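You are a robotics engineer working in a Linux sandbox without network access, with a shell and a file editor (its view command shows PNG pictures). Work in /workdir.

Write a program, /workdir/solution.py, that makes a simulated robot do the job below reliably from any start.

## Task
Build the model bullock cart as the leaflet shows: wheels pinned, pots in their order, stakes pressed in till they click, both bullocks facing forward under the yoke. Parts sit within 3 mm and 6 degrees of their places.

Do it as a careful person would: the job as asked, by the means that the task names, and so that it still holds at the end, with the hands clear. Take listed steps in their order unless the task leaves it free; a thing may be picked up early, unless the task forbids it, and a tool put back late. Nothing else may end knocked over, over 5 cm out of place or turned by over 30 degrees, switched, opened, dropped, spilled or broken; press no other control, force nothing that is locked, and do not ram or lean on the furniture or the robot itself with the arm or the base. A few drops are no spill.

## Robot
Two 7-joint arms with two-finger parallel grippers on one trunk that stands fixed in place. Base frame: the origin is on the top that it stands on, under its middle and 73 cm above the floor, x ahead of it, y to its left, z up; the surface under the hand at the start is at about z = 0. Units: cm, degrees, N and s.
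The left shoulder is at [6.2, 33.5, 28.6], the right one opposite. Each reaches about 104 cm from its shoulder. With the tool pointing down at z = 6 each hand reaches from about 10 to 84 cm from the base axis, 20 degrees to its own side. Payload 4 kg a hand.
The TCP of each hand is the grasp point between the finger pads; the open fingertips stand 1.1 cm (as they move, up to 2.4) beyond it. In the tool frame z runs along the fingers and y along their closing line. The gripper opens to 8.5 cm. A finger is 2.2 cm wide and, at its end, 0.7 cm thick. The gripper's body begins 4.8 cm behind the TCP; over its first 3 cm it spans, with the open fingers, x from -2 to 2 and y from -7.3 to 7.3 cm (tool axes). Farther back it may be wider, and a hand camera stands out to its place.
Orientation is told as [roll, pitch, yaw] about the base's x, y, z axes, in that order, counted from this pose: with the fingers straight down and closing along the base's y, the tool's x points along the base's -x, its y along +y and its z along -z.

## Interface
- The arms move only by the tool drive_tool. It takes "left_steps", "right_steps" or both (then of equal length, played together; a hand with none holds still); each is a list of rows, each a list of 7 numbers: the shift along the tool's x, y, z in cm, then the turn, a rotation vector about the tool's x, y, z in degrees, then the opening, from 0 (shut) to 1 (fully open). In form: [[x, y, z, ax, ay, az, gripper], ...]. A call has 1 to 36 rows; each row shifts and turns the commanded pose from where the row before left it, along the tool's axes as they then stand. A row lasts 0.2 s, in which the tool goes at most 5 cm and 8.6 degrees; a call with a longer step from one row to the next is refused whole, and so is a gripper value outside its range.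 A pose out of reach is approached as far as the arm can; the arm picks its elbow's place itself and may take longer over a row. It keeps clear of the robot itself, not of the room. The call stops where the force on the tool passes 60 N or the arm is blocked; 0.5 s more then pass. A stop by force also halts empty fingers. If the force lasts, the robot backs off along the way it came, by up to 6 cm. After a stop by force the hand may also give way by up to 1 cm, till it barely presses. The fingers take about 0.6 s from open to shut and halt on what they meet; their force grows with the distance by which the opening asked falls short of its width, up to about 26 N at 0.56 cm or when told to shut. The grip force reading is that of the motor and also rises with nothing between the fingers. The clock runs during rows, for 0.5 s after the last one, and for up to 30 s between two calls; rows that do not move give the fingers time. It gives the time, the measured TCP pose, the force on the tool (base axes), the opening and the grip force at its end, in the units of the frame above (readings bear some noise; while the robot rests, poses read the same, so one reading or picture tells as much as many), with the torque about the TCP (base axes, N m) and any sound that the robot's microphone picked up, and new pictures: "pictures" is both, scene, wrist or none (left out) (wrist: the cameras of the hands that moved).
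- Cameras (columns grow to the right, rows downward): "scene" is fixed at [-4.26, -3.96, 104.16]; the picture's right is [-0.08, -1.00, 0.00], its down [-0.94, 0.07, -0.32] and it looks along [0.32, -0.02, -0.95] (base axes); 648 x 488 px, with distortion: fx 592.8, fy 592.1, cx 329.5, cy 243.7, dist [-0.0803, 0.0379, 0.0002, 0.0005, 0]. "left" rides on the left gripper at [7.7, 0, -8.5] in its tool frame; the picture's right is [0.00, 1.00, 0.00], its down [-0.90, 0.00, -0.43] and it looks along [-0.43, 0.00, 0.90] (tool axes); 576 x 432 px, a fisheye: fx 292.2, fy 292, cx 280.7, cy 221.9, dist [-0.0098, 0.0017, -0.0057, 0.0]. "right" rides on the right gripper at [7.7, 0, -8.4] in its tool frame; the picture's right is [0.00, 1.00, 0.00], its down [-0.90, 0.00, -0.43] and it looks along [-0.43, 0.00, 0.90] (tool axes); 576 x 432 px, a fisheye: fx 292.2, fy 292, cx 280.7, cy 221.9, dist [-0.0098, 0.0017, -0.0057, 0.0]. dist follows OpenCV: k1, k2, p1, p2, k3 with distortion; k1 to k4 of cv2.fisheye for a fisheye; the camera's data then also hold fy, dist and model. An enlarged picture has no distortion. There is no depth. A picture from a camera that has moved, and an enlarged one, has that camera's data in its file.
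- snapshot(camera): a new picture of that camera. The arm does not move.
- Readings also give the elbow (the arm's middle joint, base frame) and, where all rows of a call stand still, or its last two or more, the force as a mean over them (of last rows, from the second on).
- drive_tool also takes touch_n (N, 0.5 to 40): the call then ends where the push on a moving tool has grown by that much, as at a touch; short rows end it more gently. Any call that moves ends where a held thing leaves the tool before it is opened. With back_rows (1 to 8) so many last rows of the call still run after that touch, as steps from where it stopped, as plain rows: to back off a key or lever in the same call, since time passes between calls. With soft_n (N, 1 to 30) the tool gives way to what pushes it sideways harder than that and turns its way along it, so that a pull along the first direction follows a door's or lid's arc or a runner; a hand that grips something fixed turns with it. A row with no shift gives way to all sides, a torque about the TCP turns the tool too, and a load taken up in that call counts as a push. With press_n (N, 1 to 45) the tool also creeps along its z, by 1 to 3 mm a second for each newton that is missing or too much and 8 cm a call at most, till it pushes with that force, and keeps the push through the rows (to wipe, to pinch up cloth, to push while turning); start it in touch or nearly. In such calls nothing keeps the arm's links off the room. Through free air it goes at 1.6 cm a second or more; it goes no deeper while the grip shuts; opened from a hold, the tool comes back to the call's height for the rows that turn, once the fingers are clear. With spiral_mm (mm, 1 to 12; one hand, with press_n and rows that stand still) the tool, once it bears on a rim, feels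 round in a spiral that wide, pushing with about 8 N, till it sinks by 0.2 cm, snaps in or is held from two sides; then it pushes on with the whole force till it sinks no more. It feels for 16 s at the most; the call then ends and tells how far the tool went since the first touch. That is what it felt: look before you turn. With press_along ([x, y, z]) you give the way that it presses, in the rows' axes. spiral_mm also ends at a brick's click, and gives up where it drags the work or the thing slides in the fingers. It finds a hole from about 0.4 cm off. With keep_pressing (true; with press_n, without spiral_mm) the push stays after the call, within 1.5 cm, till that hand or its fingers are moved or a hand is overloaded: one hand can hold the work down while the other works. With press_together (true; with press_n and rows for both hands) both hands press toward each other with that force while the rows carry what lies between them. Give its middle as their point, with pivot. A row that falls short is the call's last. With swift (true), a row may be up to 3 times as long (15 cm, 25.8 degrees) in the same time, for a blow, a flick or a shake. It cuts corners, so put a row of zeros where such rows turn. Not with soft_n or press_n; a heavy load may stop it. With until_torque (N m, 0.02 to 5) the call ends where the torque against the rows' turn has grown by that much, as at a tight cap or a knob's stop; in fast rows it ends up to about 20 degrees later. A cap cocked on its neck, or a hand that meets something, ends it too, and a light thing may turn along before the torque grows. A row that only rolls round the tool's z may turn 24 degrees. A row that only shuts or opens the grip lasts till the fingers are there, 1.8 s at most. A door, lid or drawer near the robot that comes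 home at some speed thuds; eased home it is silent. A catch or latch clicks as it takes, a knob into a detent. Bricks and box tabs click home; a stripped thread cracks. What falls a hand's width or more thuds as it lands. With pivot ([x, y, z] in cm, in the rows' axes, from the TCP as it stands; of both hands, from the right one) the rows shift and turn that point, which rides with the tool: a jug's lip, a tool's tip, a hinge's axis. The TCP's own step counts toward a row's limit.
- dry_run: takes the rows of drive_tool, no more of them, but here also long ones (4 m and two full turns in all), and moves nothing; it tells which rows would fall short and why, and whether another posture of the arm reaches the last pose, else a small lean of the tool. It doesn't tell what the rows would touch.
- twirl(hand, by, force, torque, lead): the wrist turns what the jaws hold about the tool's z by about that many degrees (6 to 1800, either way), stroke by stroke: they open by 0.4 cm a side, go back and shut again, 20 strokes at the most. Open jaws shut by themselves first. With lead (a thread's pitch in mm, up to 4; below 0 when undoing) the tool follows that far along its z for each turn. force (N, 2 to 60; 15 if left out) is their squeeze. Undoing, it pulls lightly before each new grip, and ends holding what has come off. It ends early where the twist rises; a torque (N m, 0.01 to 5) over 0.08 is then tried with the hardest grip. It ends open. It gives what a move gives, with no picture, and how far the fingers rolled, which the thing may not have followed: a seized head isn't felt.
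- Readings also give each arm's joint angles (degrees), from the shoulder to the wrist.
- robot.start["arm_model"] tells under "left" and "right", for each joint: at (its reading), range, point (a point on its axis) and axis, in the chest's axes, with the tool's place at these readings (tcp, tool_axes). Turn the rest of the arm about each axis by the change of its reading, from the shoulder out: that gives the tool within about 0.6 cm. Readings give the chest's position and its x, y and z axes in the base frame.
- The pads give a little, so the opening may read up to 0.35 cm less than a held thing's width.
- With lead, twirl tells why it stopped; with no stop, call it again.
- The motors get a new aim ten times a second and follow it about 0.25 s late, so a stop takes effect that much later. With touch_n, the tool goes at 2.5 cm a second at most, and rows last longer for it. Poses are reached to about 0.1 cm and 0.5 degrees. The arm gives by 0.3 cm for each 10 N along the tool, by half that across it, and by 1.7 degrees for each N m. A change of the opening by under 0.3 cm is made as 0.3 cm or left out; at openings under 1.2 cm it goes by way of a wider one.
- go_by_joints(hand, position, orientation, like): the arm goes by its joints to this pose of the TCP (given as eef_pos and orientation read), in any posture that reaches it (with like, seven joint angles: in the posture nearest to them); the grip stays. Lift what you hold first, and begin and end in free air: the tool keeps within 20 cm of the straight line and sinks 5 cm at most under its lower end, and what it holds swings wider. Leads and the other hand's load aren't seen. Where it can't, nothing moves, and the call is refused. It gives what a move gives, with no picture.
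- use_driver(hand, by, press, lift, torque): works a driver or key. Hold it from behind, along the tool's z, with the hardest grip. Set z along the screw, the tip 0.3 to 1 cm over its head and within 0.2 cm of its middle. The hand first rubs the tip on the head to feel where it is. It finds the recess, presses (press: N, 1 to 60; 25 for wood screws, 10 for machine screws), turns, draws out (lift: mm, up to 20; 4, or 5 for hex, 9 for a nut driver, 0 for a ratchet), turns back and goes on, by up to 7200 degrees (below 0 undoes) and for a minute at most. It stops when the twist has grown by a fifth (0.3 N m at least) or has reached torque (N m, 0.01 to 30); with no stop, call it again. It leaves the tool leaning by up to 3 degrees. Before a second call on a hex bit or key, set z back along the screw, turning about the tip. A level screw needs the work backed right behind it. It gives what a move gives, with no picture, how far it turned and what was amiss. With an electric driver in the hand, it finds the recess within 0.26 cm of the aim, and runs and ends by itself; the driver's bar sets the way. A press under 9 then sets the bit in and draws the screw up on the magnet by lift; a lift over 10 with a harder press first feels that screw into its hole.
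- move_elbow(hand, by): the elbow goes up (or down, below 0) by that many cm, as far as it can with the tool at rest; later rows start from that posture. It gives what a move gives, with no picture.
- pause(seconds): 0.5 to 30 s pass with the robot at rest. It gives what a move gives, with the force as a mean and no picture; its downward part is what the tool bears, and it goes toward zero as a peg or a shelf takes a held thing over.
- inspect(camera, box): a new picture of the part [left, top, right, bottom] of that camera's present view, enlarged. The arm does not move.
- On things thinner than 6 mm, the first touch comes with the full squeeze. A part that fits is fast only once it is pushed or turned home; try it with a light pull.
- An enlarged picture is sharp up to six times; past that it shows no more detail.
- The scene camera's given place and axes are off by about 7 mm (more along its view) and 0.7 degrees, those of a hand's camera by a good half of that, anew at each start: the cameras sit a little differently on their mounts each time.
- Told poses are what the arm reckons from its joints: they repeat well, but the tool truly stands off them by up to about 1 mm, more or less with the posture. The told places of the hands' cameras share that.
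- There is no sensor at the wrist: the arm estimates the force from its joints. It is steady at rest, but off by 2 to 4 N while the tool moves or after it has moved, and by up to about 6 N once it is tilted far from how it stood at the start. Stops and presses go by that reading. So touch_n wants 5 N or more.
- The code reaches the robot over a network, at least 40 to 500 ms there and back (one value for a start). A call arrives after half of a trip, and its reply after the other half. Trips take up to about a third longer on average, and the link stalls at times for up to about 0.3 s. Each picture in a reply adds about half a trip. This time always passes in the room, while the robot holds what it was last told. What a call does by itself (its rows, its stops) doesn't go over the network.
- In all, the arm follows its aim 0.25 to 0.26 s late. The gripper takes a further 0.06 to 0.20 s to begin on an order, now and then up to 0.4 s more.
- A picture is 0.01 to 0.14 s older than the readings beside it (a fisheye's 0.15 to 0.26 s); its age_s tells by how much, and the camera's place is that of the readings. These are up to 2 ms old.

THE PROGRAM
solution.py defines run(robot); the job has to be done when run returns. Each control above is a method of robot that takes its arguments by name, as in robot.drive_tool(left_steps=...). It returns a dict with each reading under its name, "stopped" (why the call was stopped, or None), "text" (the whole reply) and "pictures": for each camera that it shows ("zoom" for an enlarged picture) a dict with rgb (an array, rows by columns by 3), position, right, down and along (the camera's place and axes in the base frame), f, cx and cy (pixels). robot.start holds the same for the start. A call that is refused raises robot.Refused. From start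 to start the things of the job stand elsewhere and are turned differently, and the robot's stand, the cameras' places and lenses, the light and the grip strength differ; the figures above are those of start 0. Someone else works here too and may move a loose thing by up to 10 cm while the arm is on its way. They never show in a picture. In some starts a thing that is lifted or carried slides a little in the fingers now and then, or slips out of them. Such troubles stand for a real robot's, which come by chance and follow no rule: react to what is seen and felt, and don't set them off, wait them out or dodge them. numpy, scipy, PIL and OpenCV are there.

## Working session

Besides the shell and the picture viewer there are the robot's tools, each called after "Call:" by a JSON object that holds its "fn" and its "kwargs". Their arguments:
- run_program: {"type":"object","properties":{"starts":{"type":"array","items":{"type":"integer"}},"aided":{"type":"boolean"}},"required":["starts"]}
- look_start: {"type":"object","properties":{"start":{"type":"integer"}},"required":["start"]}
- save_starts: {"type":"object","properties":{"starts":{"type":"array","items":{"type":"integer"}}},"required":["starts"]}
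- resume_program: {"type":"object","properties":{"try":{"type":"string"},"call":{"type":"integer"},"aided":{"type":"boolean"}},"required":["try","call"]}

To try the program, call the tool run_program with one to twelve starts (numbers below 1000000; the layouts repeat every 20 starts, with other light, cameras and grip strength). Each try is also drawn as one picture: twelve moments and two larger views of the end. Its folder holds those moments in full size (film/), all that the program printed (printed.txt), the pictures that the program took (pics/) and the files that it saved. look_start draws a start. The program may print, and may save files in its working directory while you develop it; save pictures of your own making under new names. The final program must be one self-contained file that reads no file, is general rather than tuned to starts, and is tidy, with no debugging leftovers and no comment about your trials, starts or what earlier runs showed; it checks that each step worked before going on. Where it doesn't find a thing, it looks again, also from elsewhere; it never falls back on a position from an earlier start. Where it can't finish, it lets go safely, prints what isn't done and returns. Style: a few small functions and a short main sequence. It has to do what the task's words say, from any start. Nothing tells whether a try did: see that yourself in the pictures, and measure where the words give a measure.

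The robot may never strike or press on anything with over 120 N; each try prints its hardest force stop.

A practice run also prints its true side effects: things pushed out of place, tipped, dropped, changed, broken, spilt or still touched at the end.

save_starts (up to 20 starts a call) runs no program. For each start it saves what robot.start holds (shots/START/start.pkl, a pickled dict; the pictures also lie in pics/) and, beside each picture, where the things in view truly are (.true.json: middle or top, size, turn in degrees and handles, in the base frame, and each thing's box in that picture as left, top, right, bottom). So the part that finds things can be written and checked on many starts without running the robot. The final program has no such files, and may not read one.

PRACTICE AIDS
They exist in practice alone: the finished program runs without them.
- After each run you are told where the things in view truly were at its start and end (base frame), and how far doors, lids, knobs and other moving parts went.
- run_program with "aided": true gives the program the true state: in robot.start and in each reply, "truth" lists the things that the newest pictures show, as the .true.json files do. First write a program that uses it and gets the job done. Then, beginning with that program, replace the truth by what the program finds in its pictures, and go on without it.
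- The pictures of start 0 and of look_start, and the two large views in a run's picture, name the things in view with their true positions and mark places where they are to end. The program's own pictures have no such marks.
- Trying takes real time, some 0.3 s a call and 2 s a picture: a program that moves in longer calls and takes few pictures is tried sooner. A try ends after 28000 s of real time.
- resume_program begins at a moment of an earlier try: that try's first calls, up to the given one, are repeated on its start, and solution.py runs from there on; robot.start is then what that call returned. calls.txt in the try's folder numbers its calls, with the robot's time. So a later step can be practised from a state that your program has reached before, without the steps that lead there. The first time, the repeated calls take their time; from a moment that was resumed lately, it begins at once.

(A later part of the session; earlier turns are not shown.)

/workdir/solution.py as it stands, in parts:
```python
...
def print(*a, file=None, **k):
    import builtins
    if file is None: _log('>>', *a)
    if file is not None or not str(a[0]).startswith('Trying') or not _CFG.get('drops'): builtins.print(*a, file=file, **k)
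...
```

View /workdir/runs/035_start90/film.png

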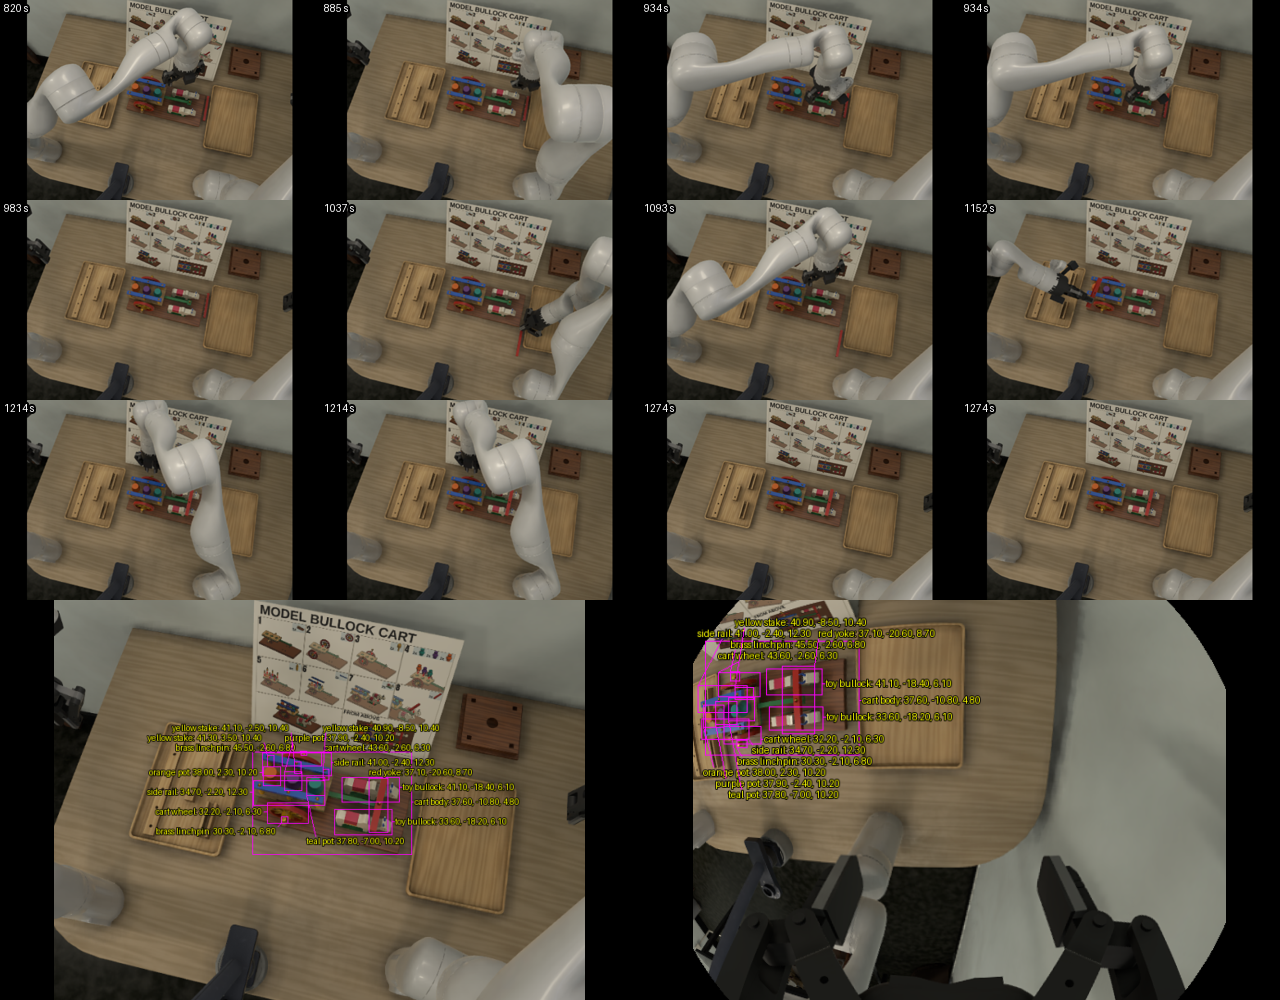

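```bash
cd /workdir; cp -r src /tmp/src_035; ./build.sh; awk 'length>120{print FILENAME": "FNR": "length}' solution.py; python3 - <<'EOF'
import ast,re,collections
s=open('/workdir/solution.py').read(); t=ast.parse(s)
words=collections.Counter(re.findall(r'[A-Za-z_][A-Za-z_0-9]*',s))
names=set()
for n in ast.walk(t):
    if isinstance(n,(ast.FunctionDef,ast.ClassDef)): names.add(n.name)
    if isinstance(n,ast.Name) and isinstance(n.ctx,ast.Store): names.add(n.id)
    if isinstance(n,ast.alias): names.add((n.asname or n.name).split('.')[0])
    if isinstance(n,ast.arg): names.add(n.arg)
print([n for n in names if words[n]<2])
print([l for l in s.splitlines() if re.search(r'\bopen\(|pickle|truth|print\(',l)])
EOF
cat src/c_parts.py src/e_view.py src/f_find.py
```

```text
1778 solution.py
['__add__', '__post_init__', 'run']
['            print(f"Trying again: {trouble}.")', '        print(f"Not finished: {trouble}. Not built in: {left}.")', '        print(f"The hands could not be cleared: {trouble}.")']


# ---------------------------------------------------------------- the model's parts
# The cart's frame lies on the table under the middle of the deck: x forward, y to its left.
# Each part's frame is set so that the part goes home along its own -z.

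TRAY_Z, BOARD_Z, AXLE_Z, POLE_Z, DECK_Z = 0.6, 1.5, 6.3, 8.1, 8.5
WELL_XS, STAKE_XS, STAKE_Y, PIN_Y, WHEEL_Y = (-4.6, 0, 4.6), (-6, 0, 6), 3.2, 7.65, 5.7
BULLOCK_X, BULLOCK_Y, YOKE_X = 14.1, 3.8, 18.3
SIDES = (-1, 1)


def cart_shape():
    axle = [(0, -8.7), (0.4, -8.7), (0.6, -8.4), (0.6, 8.4), (0.4, 8.7), (0, 8.7)]
    pieces = [box((-7.95, 24.95), (-7.45, 7.45), (0.08, BOARD_Z - 0.05), weight=0.3, spacing=0.6),
              box((-7.5, 7.5), (-4, 4), (7.1, DECK_Z)),
              box((-0.9, 0.9), (-4.5, 4.5), (5.4, 7.1)).bulk(),
              box((-1.0, 1.0), (-2.5, 2.5), (BOARD_Z, 5.4)).bulk(),
              lathe(axle, "plain", [(0, 5)], weight=0.5, spacing=0.3).at(shift(z=AXLE_Z) @ turn(X, 90)),
              box((7.5, 17.5), (-0.48, 0.48), (7.2, POLE_Z)),
              box((17.5, 19.08), (-0.98, 0.98), (7.2, POLE_Z)),
              peg(YOKE_X, 0, POLE_Z, 9.7, 0.3)]
    pieces += [hole(x, 0, DECK_Z, 1.33) for x in WELL_XS]
    for side in SIDES:
        pieces += [hole(x, side * STAKE_Y, DECK_Z, 0.32, sides=16, weight=2) for x in STAKE_XS]
        pieces += [hole(0, side * PIN_Y, AXLE_Z + 0.575, 0.24, sides=16, weight=2)]
        pieces += [peg(BULLOCK_X + x, side * BULLOCK_Y, BOARD_Z, 2.6, 0.275, weight=2) for x in (-1.2, 1.2)]
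    return together(pieces)


def wheel_shape():
    rim = [(3.6, -0.495), (4.4, -0.495), (4.49, -0.4), (4.49, 0.4), (4.4, 0.495), (3.6, 0.495), (3.6, -0.495)]
    hub = [(0.65, -1.1), (1.1, -1.1), (1.1, 1.1), (0.65, 1.1), (0.65, -1.1)]
    felloe = box((3.65, 4.35), (-1.1, 1.1), (-0.52, 0.52)).bulk()
    spokes = Shape(blocks=[column(3.6, -0.25, 0.25)])
    return together([lathe(rim, "red", sides=48, spacing=0.3), lathe(hub, "yellow", [(1, 2)]), spokes]
                    + [felloe.at(turn(Z, angle)) for angle in range(0, 360, 30)])


def pin_shape():
    profile = [(0, -1.6), (0.1, -1.6), (0.2, -1.33), (0.2, 0), (0.52, 0), (0.595, 0.08), (0.595, 1.05), (0.47, 1.2),
               (0, 1.2)]
    return lathe(profile, "yellow", [(0, 3), (4, 8)], spacing=0.12)


def pot_shape(paint):
    profile = [(0, 0), (1.11, 0), (1.24, 0.19), (1.24, 1.05), (1.69, 1.99), (1.76, 2.29), (1.7, 2.67), (0.93, 3.8),
               (0.92, 4.25), (1.25, 4.62), (1.25, 4.98), (0, 4.98)]
    return lathe(profile, paint, [(0, 3), (3, 7), (7, 8), (8, 11)], sides=32)


def stake_shape():
    profile = [(0, -0.7), (0.17, -0.7), (0.31, -0.46), (0.31, 0), (0.59, 0.03), (0.59, 0.55), (0.52, 0.78),
               (0.59, 1.05), (0.59, 2.35), (0.52, 2.6), (0.59, 2.75), (0.59, 3.3), (0.275, 3.3), (0.275, 4.32),
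               (0.14, 4.6), (0, 4.6)]
    return lathe(profile, "yellow", [(0, 3), (4, 11), (12, 15)], spacing=0.12)


def bar_shape(length, holes, paint):
    mouths = together(hole(x, 0, 0.5, 0.38, weight=2) for x in holes)
    bar = box((-length / 2, length / 2), (-0.692, 0.692), (-0.5, 0.5), paint)
    return (bar + mouths + mouths.at(turn(X, 180))).at(shift(z=0.5))


def bullock_shape():
    side = [(2.33, 0.5), (3.37, 0.5), (3.46, 2.85), (4.58, 3.44), (5.57, 4.85), (7.04, 4.52), (7.87, 5.0), (7.79, 5.62),
            (6.44, 7.25), (5.82, 7.28), (5.38, 6.22), (3.18, 6.2), (2.76, 7.15), (1.95, 7.28), (1.34, 6.26),
            (-1.97, 6.08), (-3.11, 6.19), (-3.88, 5.52), (-3.7, 3.0), (-3.38, 0.5), (-2.33, 0.5), (-2.15, 2.52),
            (-1.66, 3.0), (1.58, 2.95), (2.24, 2.48)]
    cores = [(0, 1, 2, 23, 24), (18, 19, 20, 21, 22), (2, 3, 4, 10, 11, 14, 15, 16, 17, 18, 22, 23),
             (4, 5, 6, 7, 8, 9, 10), (11, 12, 13, 14)]
    horn = lathe([(0.2, 7.2), (0.09, 9.05)], "blue", [(0, 1)], sides=8).bulk()
    return together([prism(side, -0.96, 0.96, "plain", cores, weight=0.6).at(turn(X, 90)),
                     box((-2.0, 0.77), (-1.02, 1.02), (3.6, 6.34), "pink", weight=1.5),
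                     box((-4, 4), (-1.13, 1.13), (0, 0.5), "green", weight=0.6),
                     horn.at(shift(6.05, 0.7)), horn.at(shift(6.05, -0.7))])


def tray_shape():
    long_side, short_side = (box((-half, half), (-0.22, 0.22), (0, 1.6), spacing=0.6) for half in (14.4, 10.4))
    corner = long_side.at(shift(y=10.2)) + short_side.at(shift(x=14.2) @ turn(Z, 90))
    return corner + corner.at(turn(Z, 180)) + box((-14, 14), (-10, 10), (0, TRAY_Z)).bulk()


def fingertip_z(width):
    """How far the fingertips stand beyond the TCP; they swing out as they shut."""
    return 1.2 + np.sqrt(5.7 ** 2 - (width / 2 - 0.55) ** 2) - np.sqrt(5.7 ** 2 - 3.7 ** 2)


def finger_shape():
    """One finger, from the middle of its pad's tip."""
    corner = [(0.62 + 0.48 * np.cos(a), 0.48 * np.sin(a) - 0.48) for a in np.radians([0, 22.5, 45, 67.5, 90])]
    pad = prism([(-1.1, -3.75), (1.1, -3.75), *corner, *[(-x, z) for x, z in corner[::-1]]], -0.66, 0, "plain",
                spacing=0.2)
    back = prism([(-3.2, 0.66), (-0.65, 0.66), (-0.65, 1.15), (-1.14, 1.345), (-3.2, 1.345)], -0.7, 0.7, "plain",
                 spacing=0.2)
    return pad.at(turn(X, 90)) + back.at(turn(Y, -90))


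FINGER = finger_shape()
PALM = together([box((-2, 2), (-2.2, 2.2), (-7.5, -4.8)), box((-3.8, 3.8), (-4.2, 4.2), (-19, -7.5)),
                 box((-5.9, -3.6), (-1.5, 1.5), (-13, -8.0))]).bulk()
CAMERA_AND_WRIST = box((3.8, 9.6), (-1.6, 1.6), (-13.5, -8.0)).blocks + [column(4.8, -36, -19)]


@lru_cache
def gripper_shape(width):
    """The gripper at this opening, in the tool's frame, without its camera."""
    y, z = width / 2, fingertip_z(width)
    knuckle = Block([(x, *p) for x in (-1.5, 1.5)
                     for p in ((y + 0.15, z - 3.2), (y + 1.45, z - 3.2), (0.5, -8), (2, -8))])
    link = Block([(x, *p) for x in (-1.4, 1.4)
                  for p in ((y + 1, z - 3.7), (y + 3.1, z - 4.6), (7.0 + 0.05 * y, z - 9.8), (3, -9))])
    finger = FINGER.at(shift(0, y, z)) + Shape(blocks=[knuckle, link])
    return finger + finger.at(turn(Z, 180)) + PALM


def hand_blocks(tool, width):
    return [block.at(tool) for block in gripper_shape(round(width, 1)).blocks + CAMERA_AND_WRIST]


# ---------------------------------------------------------------- pictures

class View:
    """One picture from a hand's camera, with the tool's pose and the jaws' width at that moment."""

    def __init__(self, picture, tool, mount, width=0.0, tint=np.ones(3)):
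        self.picture, self.tool, self.width, self.tint = picture, tool, width, tint
        self.pose = tool @ mount
        self.rgb = picture["rgb"]
        self.focal = np.array([picture["f"], picture.get("fy", picture["f"])])
        self.centre = np.array([picture["cx"], picture["cy"]])
        self.bend = np.asarray(picture["dist"], float) if picture.get("model") == "fisheye" else None
        self.size = np.array(self.rgb.shape[1::-1])

    @cached_property
    def paints(self):
        """For each paint, how surely each pixel shows it; in place of "plain", whether the pixel shows anything."""
        shades = cv2.GaussianBlur(np.float32(self.rgb), (0, 0), 0.8) / np.float32(self.tint) + 0.05
        chroma = np.log(shades[..., 0] / shades[..., 1]) + 1j * np.log(shades[..., 2] / shades[..., 1])
        hue, strength, lit = np.angle(chroma, deg=True), np.abs(chroma), np.clip(shades.max(2) / 0.15 - 1.7, 0, 1)
        maps = [lit * np.clip(2 - np.abs((hue - middle + 180) % 360 - 180) / tolerance * 1.4, 0, 1)
                * np.clip(strength / least * 1.5 - 1, 0, 1) for middle, tolerance, least in HUES.values()]
        return np.float16([lit, *maps])

    def pixels(self, points):
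        """Where points given in the camera's own frame appear."""
        if self.bend is None:
            return points[..., :2] / np.maximum(points[..., 2:], 1e-3) * self.focal + self.centre
        off_axis = np.maximum(np.hypot(points[..., 0], points[..., 1]), 1e-9)
        angle = np.minimum(np.arctan2(off_axis, points[..., 2]), 1.5)
        bent = angle * np.polyval([*self.bend[::-1], 1], angle ** 2)
        return points[..., :2] * (bent / off_axis)[..., None] * self.focal + self.centre

    def project(self, points):
        return self.pixels(placed(inverse(self.pose), points))

    def shows(self, pixels, margin=3):
        inside = ((pixels > margin) & (pixels < self.size - 1 - margin)).all(-1)
        return inside if self.bend is None else inside & (np.linalg.norm(pixels - self.centre, axis=-1) < 305)


def sample(image, pixels, border=cv2.BORDER_REPLICATE):
    """The image between its pixels; pixels has the shape (rows, columns, 2)."""
    return cv2.remap(np.float32(image), np.float32(pixels), None, cv2.INTER_LINEAR, borderMode=border)


def hidden(points, eye, blocks):
    result = np.zeros(len(points), bool)
    sight = unit(points - eye)
    for block in blocks:
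        offset = block.middle - eye
        near = np.flatnonzero(~result & (offset @ offset - (sight @ offset) ** 2 < block.radius ** 2))
        if len(near):
            result[near] = block.hides(points[near], eye)
    return result


class Outline:
    """The edge points of a shape that a view shows, with their pixels and the pixel directions across them."""

    def __init__(self, view, shape, pose, hiders=()):
        to_camera = inverse(view.pose) @ pose
        eye = inverse(to_camera)[:3, 3]
        sight = unit(eye - shape.points)
        facing_a, facing_b = (shape.side_a * sight).sum(1), (shape.side_b * sight).sum(1)
        rim = facing_a * facing_b < 0
        crease = (np.minimum(facing_a, facing_b) > 0.15) & ((shape.side_a * shape.side_b).sum(1) < 0.6)
        keep = np.flatnonzero((rim | crease) & (np.abs((shape.tangents * sight).sum(1)) < 0.93))
        keep = keep[view.shows(view.pixels(placed(to_camera, shape.points[keep])))]
        outward = unit(shape.side_a[keep] + shape.side_b[keep])
        lifted = shape.points[keep] + 0.04 * outward
        own, covered = hidden(lifted, eye, shape.blocks), hidden(placed(pose, lifted), view.pose[:3, 3], hiders)
        self.covered = shape.weights[keep] @ (covered & ~own & rim[keep] & (shape.paints[keep] > 0))
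        keep, lifted = keep[~own & ~covered], lifted[~own & ~covered]
        self.view, self.points, self.rim = view, shape.points[keep], rim[keep]
        self.paints, self.weights = shape.paints[keep], shape.weights[keep]
        local = placed(to_camera, self.points)
        self.pixels = view.pixels(local)
        self.along = unit(view.pixels(local + 0.02 * shape.tangents[keep] @ to_camera[:3, :3].T) - self.pixels)
        self.across = self.along[:, ::-1] * [1, -1]
        inward = ((view.pixels(placed(to_camera, lifted)) - self.pixels) * self.across).sum(1) < 0
        self.across[inward] *= -1
        self.scale = view.focal[0] / np.linalg.norm(local, axis=1)

    def find_edges(self, reach):
        """For each point, the four clearest picture edges within reach (cm): their offsets (pixels) and clarity."""
        span = int(np.clip(reach * np.median(self.scale), 3, 40)) + 3
        offsets = np.arange(-span, span + 0.1, 0.5)
        line = self.pixels[:, None] + offsets[:, None] * self.across[:, None]
        colours = sum(sample(self.view.rgb, line + k * self.along[:, None]) for k in (-1.2, 0, 1.2)) / 3
        slope = np.linalg.norm(gaussian_filter1d(colours, 1.6, axis=1, order=1), axis=2) * 2
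        before, here, after = slope[:, :-2], slope[:, 1:-1], slope[:, 2:]
        peaks = np.where((here >= before) & (here > after), here, 0)
        best = np.argsort(-peaks, axis=1)[:, :4]
        before, here, after, peaks = (np.take_along_axis(a, best, 1) for a in (before, here, after, peaks))
        self.found = offsets[1:-1][best] + 0.25 * (before - after) / np.minimum(before - 2 * here + after, -1e-6)
        self.clarity = peaks ** 2 / (peaks ** 2 + 6.0 ** 2 + (0.4 * peaks[:, :1]) ** 2)

    def contrast(self):
        """For each point of the painted silhouette, how well its paint fills the inside and stops at the edge."""
        chosen = np.flatnonzero(self.rim & (self.paints > 0))
        step = self.across[chosen] * np.maximum(0.2 * self.scale[chosen, None], 2)
        columns, rows = np.clip(self.pixels[chosen] + [-step, step], 0, self.view.size - 1).round().astype(int).T
        inside, outside = self.view.paints[self.paints[chosen, None], rows, columns].T
        return inside * (1 - 0.7 * outside), self.weights[chosen]

    def offsets(self, to_camera):
        """How far the points move across their edges when the shape stands at to_camera instead."""
        return ((self.view.pixels(placed(to_camera, self.points)) - self.pixels) * self.across).sum(1)

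    def pull(self, offsets, slack):
        """The gap to the likeliest picture edge for each point, and how far it can be trusted."""
        gaps = self.found - offsets[:, None]
        width = np.hypot(slack * self.scale, 0.6)[:, None]
        likely = self.clarity * np.exp(-0.5 * (gaps / width) ** 2)
        best = likely.argmax(1)[:, None]
        return np.take_along_axis(gaps, best, 1)[:, 0], np.take_along_axis(likely, best, 1)[:, 0]


def align(sights, relate, leeway, reach=0.25):
    """Finds the numbers x, each within about its leeway of zero, that lay shapes onto their pictures' edges.

    sights lists (view, shape, hiders); relate(x) gives for each the poses (of the camera, of the shape).
    Returns x and the share of edge points that agree."""
    leeway = np.asarray(leeway, float)
    x, agreement = np.zeros(len(leeway)), 0.0
    probes = np.vstack([np.zeros(len(x)), 1e-3 * np.eye(len(x))])
    for slack in (reach, reach / 2, min(reach / 4, 0.06), 0.025):
        outlines, used = [], []
        for k, ((view, shape, hiders), (camera, pose)) in enumerate(zip(sights, relate(x))):
            outline = Outline(view, shape, view.pose @ inverse(camera) @ pose, hiders)
            if len(outline.points) > 3:
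                outline.find_edges(2 * slack)
                outlines.append(outline)
                used.append(k)
        if not outlines:
            return x, 0.0
        to_cameras = [[inverse(pairs[k][0]) @ pairs[k][1] for k in used] for pairs in map(relate, x + probes)]
        moves = np.array([np.concatenate(list(map(Outline.offsets, outlines, poses))) for poses in to_cameras])
        slopes, start = (moves[1:] - moves[0]).T / 1e-3, x
        weights = np.concatenate([o.weights for o in outlines])
        noise = np.concatenate([np.hypot(0.04 * o.scale, 0.8) for o in outlines])
        ends = np.cumsum([len(o.points) for o in outlines])[:-1]
        for width in slack * np.array([1, 1, 0.8, 0.8, 0.6, 0.6]):
            pulls = [o.pull(part, width) for o, part in zip(outlines, np.split(slopes @ (x - start), ends))]
            gaps, trust = (np.concatenate(column) for column in zip(*pulls))
            weighted = slopes.T * (weights * trust / noise ** 2)
            information = weighted @ slopes + np.diag(leeway ** -2)
            x = x + np.linalg.solve(information, weighted @ gaps - x / leeway ** 2)
        agreement = weights @ np.minimum(trust / 0.4, 1) / weights.sum()
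    return x, agreement


# ---------------------------------------------------------------- finding things

CELL = 0.3
FLOOR_PLAN = np.stack(np.meshgrid(np.arange(2, 68, CELL), np.arange(-70, 58, CELL), indexing="ij"), -1)
SURE, FOUND, STILL_THERE = 0.5, 0.17, 0.1       # the least marks: for large things, for parts, for a second look
CREDIT = 0.2                                    # the likeness granted to a known thing whose paint is hidden
# Leeways: how far a fit may shift a thing along x, y, z and turn it about them.
AT_REST, TUMBLED = (0.5, 0.5, 0.003, 0.2, 0.2, 8), (0.7, 0.7, 0.7, 15, 15, 12)
ON_TABLE, SEATED, TOPPLED = (0.4, 0.4, 0.03, 0.15, 0.15, 2), (0.1, 0.1, 0.05, 3, 3, 3), (0.15, 0.15, 0.05, 15, 15, 3)
UNMOVED, SLID, OFFERED = (0.1, 0.02, 0.004, 0.3, 0.1, 0.3), (0.3, 0.02, 0.3, 0.7, 6, 0.7), (0.15, 0.15, 0.15, 2, 2, 2)


def hiders_for(view, blocks):
    return blocks + [block.at(view.tool) for block in gripper_shape(round(view.width, 1)).blocks]


def likeness(sights, poses):
    """How well a shape's paints fill its silhouette in its views, from 0 to 1."""
    if not sights[0][1].paints.any():
        return 1.0
    outlines = [Outline(view, shape, pose, hiders) for (view, shape, hiders), pose in zip(sights, poses)]
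    marks, weights = (np.concatenate(column) for column in zip(*(outline.contrast() for outline in outlines)))
    return marks @ weights / (weights.sum() + 0.25 * sum(outline.covered for outline in outlines) + 3)


def fit(views, thing, blocks, leeway=AT_REST, reach=0.4, credit=0.0):
    """Lays a thing's edges onto the views. Returns a mark from 0 to 1, and the thing where it fits."""
    sights = [(view, thing.shape, hiders_for(view, blocks)) for view in views]
    step, agreement = align(sights, lambda x: [(view.pose, nudged(thing.pose, x)) for view in views], leeway, reach)
    step[3:] -= thing.kind.round * thing.pose[:3, 2] * (thing.pose[:3, 2] @ step[3:])
    pose = nudged(thing.pose, step)
    return agreement ** 2 * max(likeness(sights, [pose] * len(views)), credit) ** 0.5, replace(thing, pose=pose)


def best_of(fits):
    return max(fits, key=lambda pair: pair[0])


def refit(views, thing, blocks, leeway):
    """The better of a near and a wide fit, for a thing that should be about where it was."""
    return best_of(fit(views, thing, blocks, leeway, reach, CREDIT) for reach in (0.15, 0.35))


def fit_aside(views, thing, blocks, leeway, steps):
    """The best of the fits that start with the thing moved by one of these steps."""
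    guesses = (replace(thing, pose=shift(*step) @ thing.pose) for step in steps)
    return best_of(fit(views, guess, blocks, leeway, 0.3, CREDIT) for guess in guesses)


def overlaps(thing, blocks):
    return inside(thing.coat[:, :3], blocks).mean() > 0.25


def apart_by(thing, other):
    """How far the outline of one thing strays from that of another."""
    points = thing.kind.shape.points
    return cdist(placed(thing.pose, points[::5]), placed(other.pose, points)).min(1).max()


class Survey:
    """The paints that several views show, gathered level by level over the table, or only around a spot on it.
    Known things are left out."""

    def __init__(self, views, known=(), spot=None):
        self.area = True if spot is None else np.linalg.norm(FLOOR_PLAN - spot, axis=2) < 18
        self.views, self.masks = views, [np.ones(view.rgb.shape[:2], np.uint8) for view in views]
        for (view, mask), thing in itertools.product(zip(views, self.masks), known):
            outline = cv2.convexHull(np.int32(view.project(placed(thing.pose, thing.kind.shape.points))))
            cv2.polylines(cv2.fillConvexPoly(mask, outline, 0), [outline], True, 0, 5)
        self.pixels, self.layer = lru_cache(1)(self.pixels), lru_cache(80)(self.layer)

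    def pixels(self, level):
        points = np.dstack([FLOOR_PLAN, np.full(FLOOR_PLAN.shape[:2], level * CELL)])
        return [np.float32(view.project(points)) for view in self.views]

    def layer(self, paint, level):
        sights = list(zip(self.views, self.masks, self.pixels(level)))
        painted, seen = (sum(sample(view.paints[k] * mask, pixels, cv2.BORDER_CONSTANT)
                             for view, mask, pixels in sights) for k in (paint, 0))
        return cv2.GaussianBlur(painted / (seen + 0.5), (0, 0), 0.6)

    def hints(self, thing):
        """The likeliest places and headings for a thing that rests as this one does, each with a mark."""
        coat = thing.coat[np.argsort(thing.coat[:, 2])]
        middle = np.r_[(coat.min(0) + coat.max(0))[:2] / 2, 0]
        spread = np.linalg.norm(coat[:, :2] - middle[:2], axis=1).max()
        upright = thing.kind.round and abs(thing.pose[2, 2]) > 0.99
        headings = [0] if upright else np.linspace(0, 360, 2 * int(np.clip(6 * spread, 12, 60)), endpoint=False)
        (rows, columns), border = FLOOR_PLAN.shape[:2], int(spread / CELL) + 1
        padded = lru_cache(lambda paint, level: np.pad(self.layer(paint, level), border))
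        layers = [padded(int(paint), round(z / CELL)) for z, paint in coat[:, 2:4]]
        marks = np.zeros((len(headings), rows, columns), np.float32)
        for total, heading in zip(marks, headings):
            cells = np.round(placed(turn(Z, heading), coat[:, :3] - middle)[:, :2] / CELL).astype(int) + border
            for layer, (i, j), weight in zip(layers, cells, coat[:, 4]):
                cv2.scaleAdd(layer[i:i + rows, j:j + columns], weight, total, total)
        peaks = np.argwhere(self.area & (marks > 0.2) & (marks == maximum_filter(marks, (5, 7, 7), mode="wrap")))
        return [(marks[h, i, j],
                 replace(thing, pose=shift(*FLOOR_PLAN[i, j]) @ turn(Z, headings[h]) @ shift(*-middle) @ thing.pose))
                for h, i, j in peaks[np.argsort(-marks[tuple(peaks.T)])[:60]]]

    def likeliest(self, rests, count, blocks):
        hints = sorted((hint for rest in rests for hint in self.hints(rest)), key=lambda hint: -hint[0])
        return list(itertools.islice((thing for _, thing in hints if not overlaps(thing, blocks)), count))

    def find(self, rest, count, blocks, least=FOUND):
        """Up to so many things that rest as this one does and stand clear of the blocks."""
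        fits = [fit(self.views, hint, blocks) for hint in self.likeliest([rest], 6 * count + 2, blocks)]
        things = []
        for mark, thing in sorted(fits, key=lambda pair: -pair[0]):
            if mark > least and len(things) < count and not overlaps(thing, blocks):
                things.append(thing)
                blocks = blocks + thing.blocks
        return things

    def find_stray(self, kind, blocks):
        """The best fit of a thing that lies or leans on the blocks in any way, or None; and how many views agree."""
        def plausible(mark, thing):
            points = placed(thing.pose, kind.shape.points)
            rests = points[:, 2].min() > -0.4 and clearance(points, 0.3, blocks) < 0
            return mark > FOUND and rests and not overlaps(thing, blocks)

        def fitted(leeway, reach):
            return [pair for hint in hints if plausible(*(pair := fit(self.views, hint, blocks, leeway, reach)))]

        hints = self.likeliest(kind.rests(), 30, blocks)
        lying = fitted(AT_REST, 0.4)
        fits = lying + [(mark / 1.3, thing) for mark, thing in fitted(TUMBLED, 0.6)
                        if all(apart_by(thing, flat) > 0.4 for _, flat in lying)]
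        if not fits:
            return hints[0] if hints else None, 0
        thing = best_of(fits)[1]
        return thing, sum(fit([view], thing, blocks, SEATED, 0.15)[0] > FOUND for view in self.views)


def read_pot_order(view, leaflet):
    """The pots' paints from rear to front in the leaflet's plan, where they show as discs in line with the pole."""
    step, pitch = 0.1, 18
    sheet = np.stack(np.meshgrid(np.arange(1.5, 10, step), np.arange(-20, 20, step), [0], indexing="ij"), -1)[:, :, 0]
    pixels = view.project(placed(leaflet.pose @ LEAFLET_SLOPE, sheet))
    shown = {paint: sample(image, pixels, cv2.BORDER_CONSTANT) for paint, image in zip(PAINTS, view.paints)}
    shown = {paint: cv2.GaussianBlur(image, (0, 0), 3 if paint in POTS else 1) for paint, image in shown.items()}
    marks = {order: max(np.min([np.roll(shown[paint], way * pitch * k, 1) for k, paint in enumerate((*order, "green"))],
                               axis=0).max() for way in SIDES) for order in itertools.permutations(POTS)}
    best, second = sorted(marks, key=marks.get, reverse=True)[:2]
    return best if marks[best] > 0.15 + 2 * marks[second] else None
```

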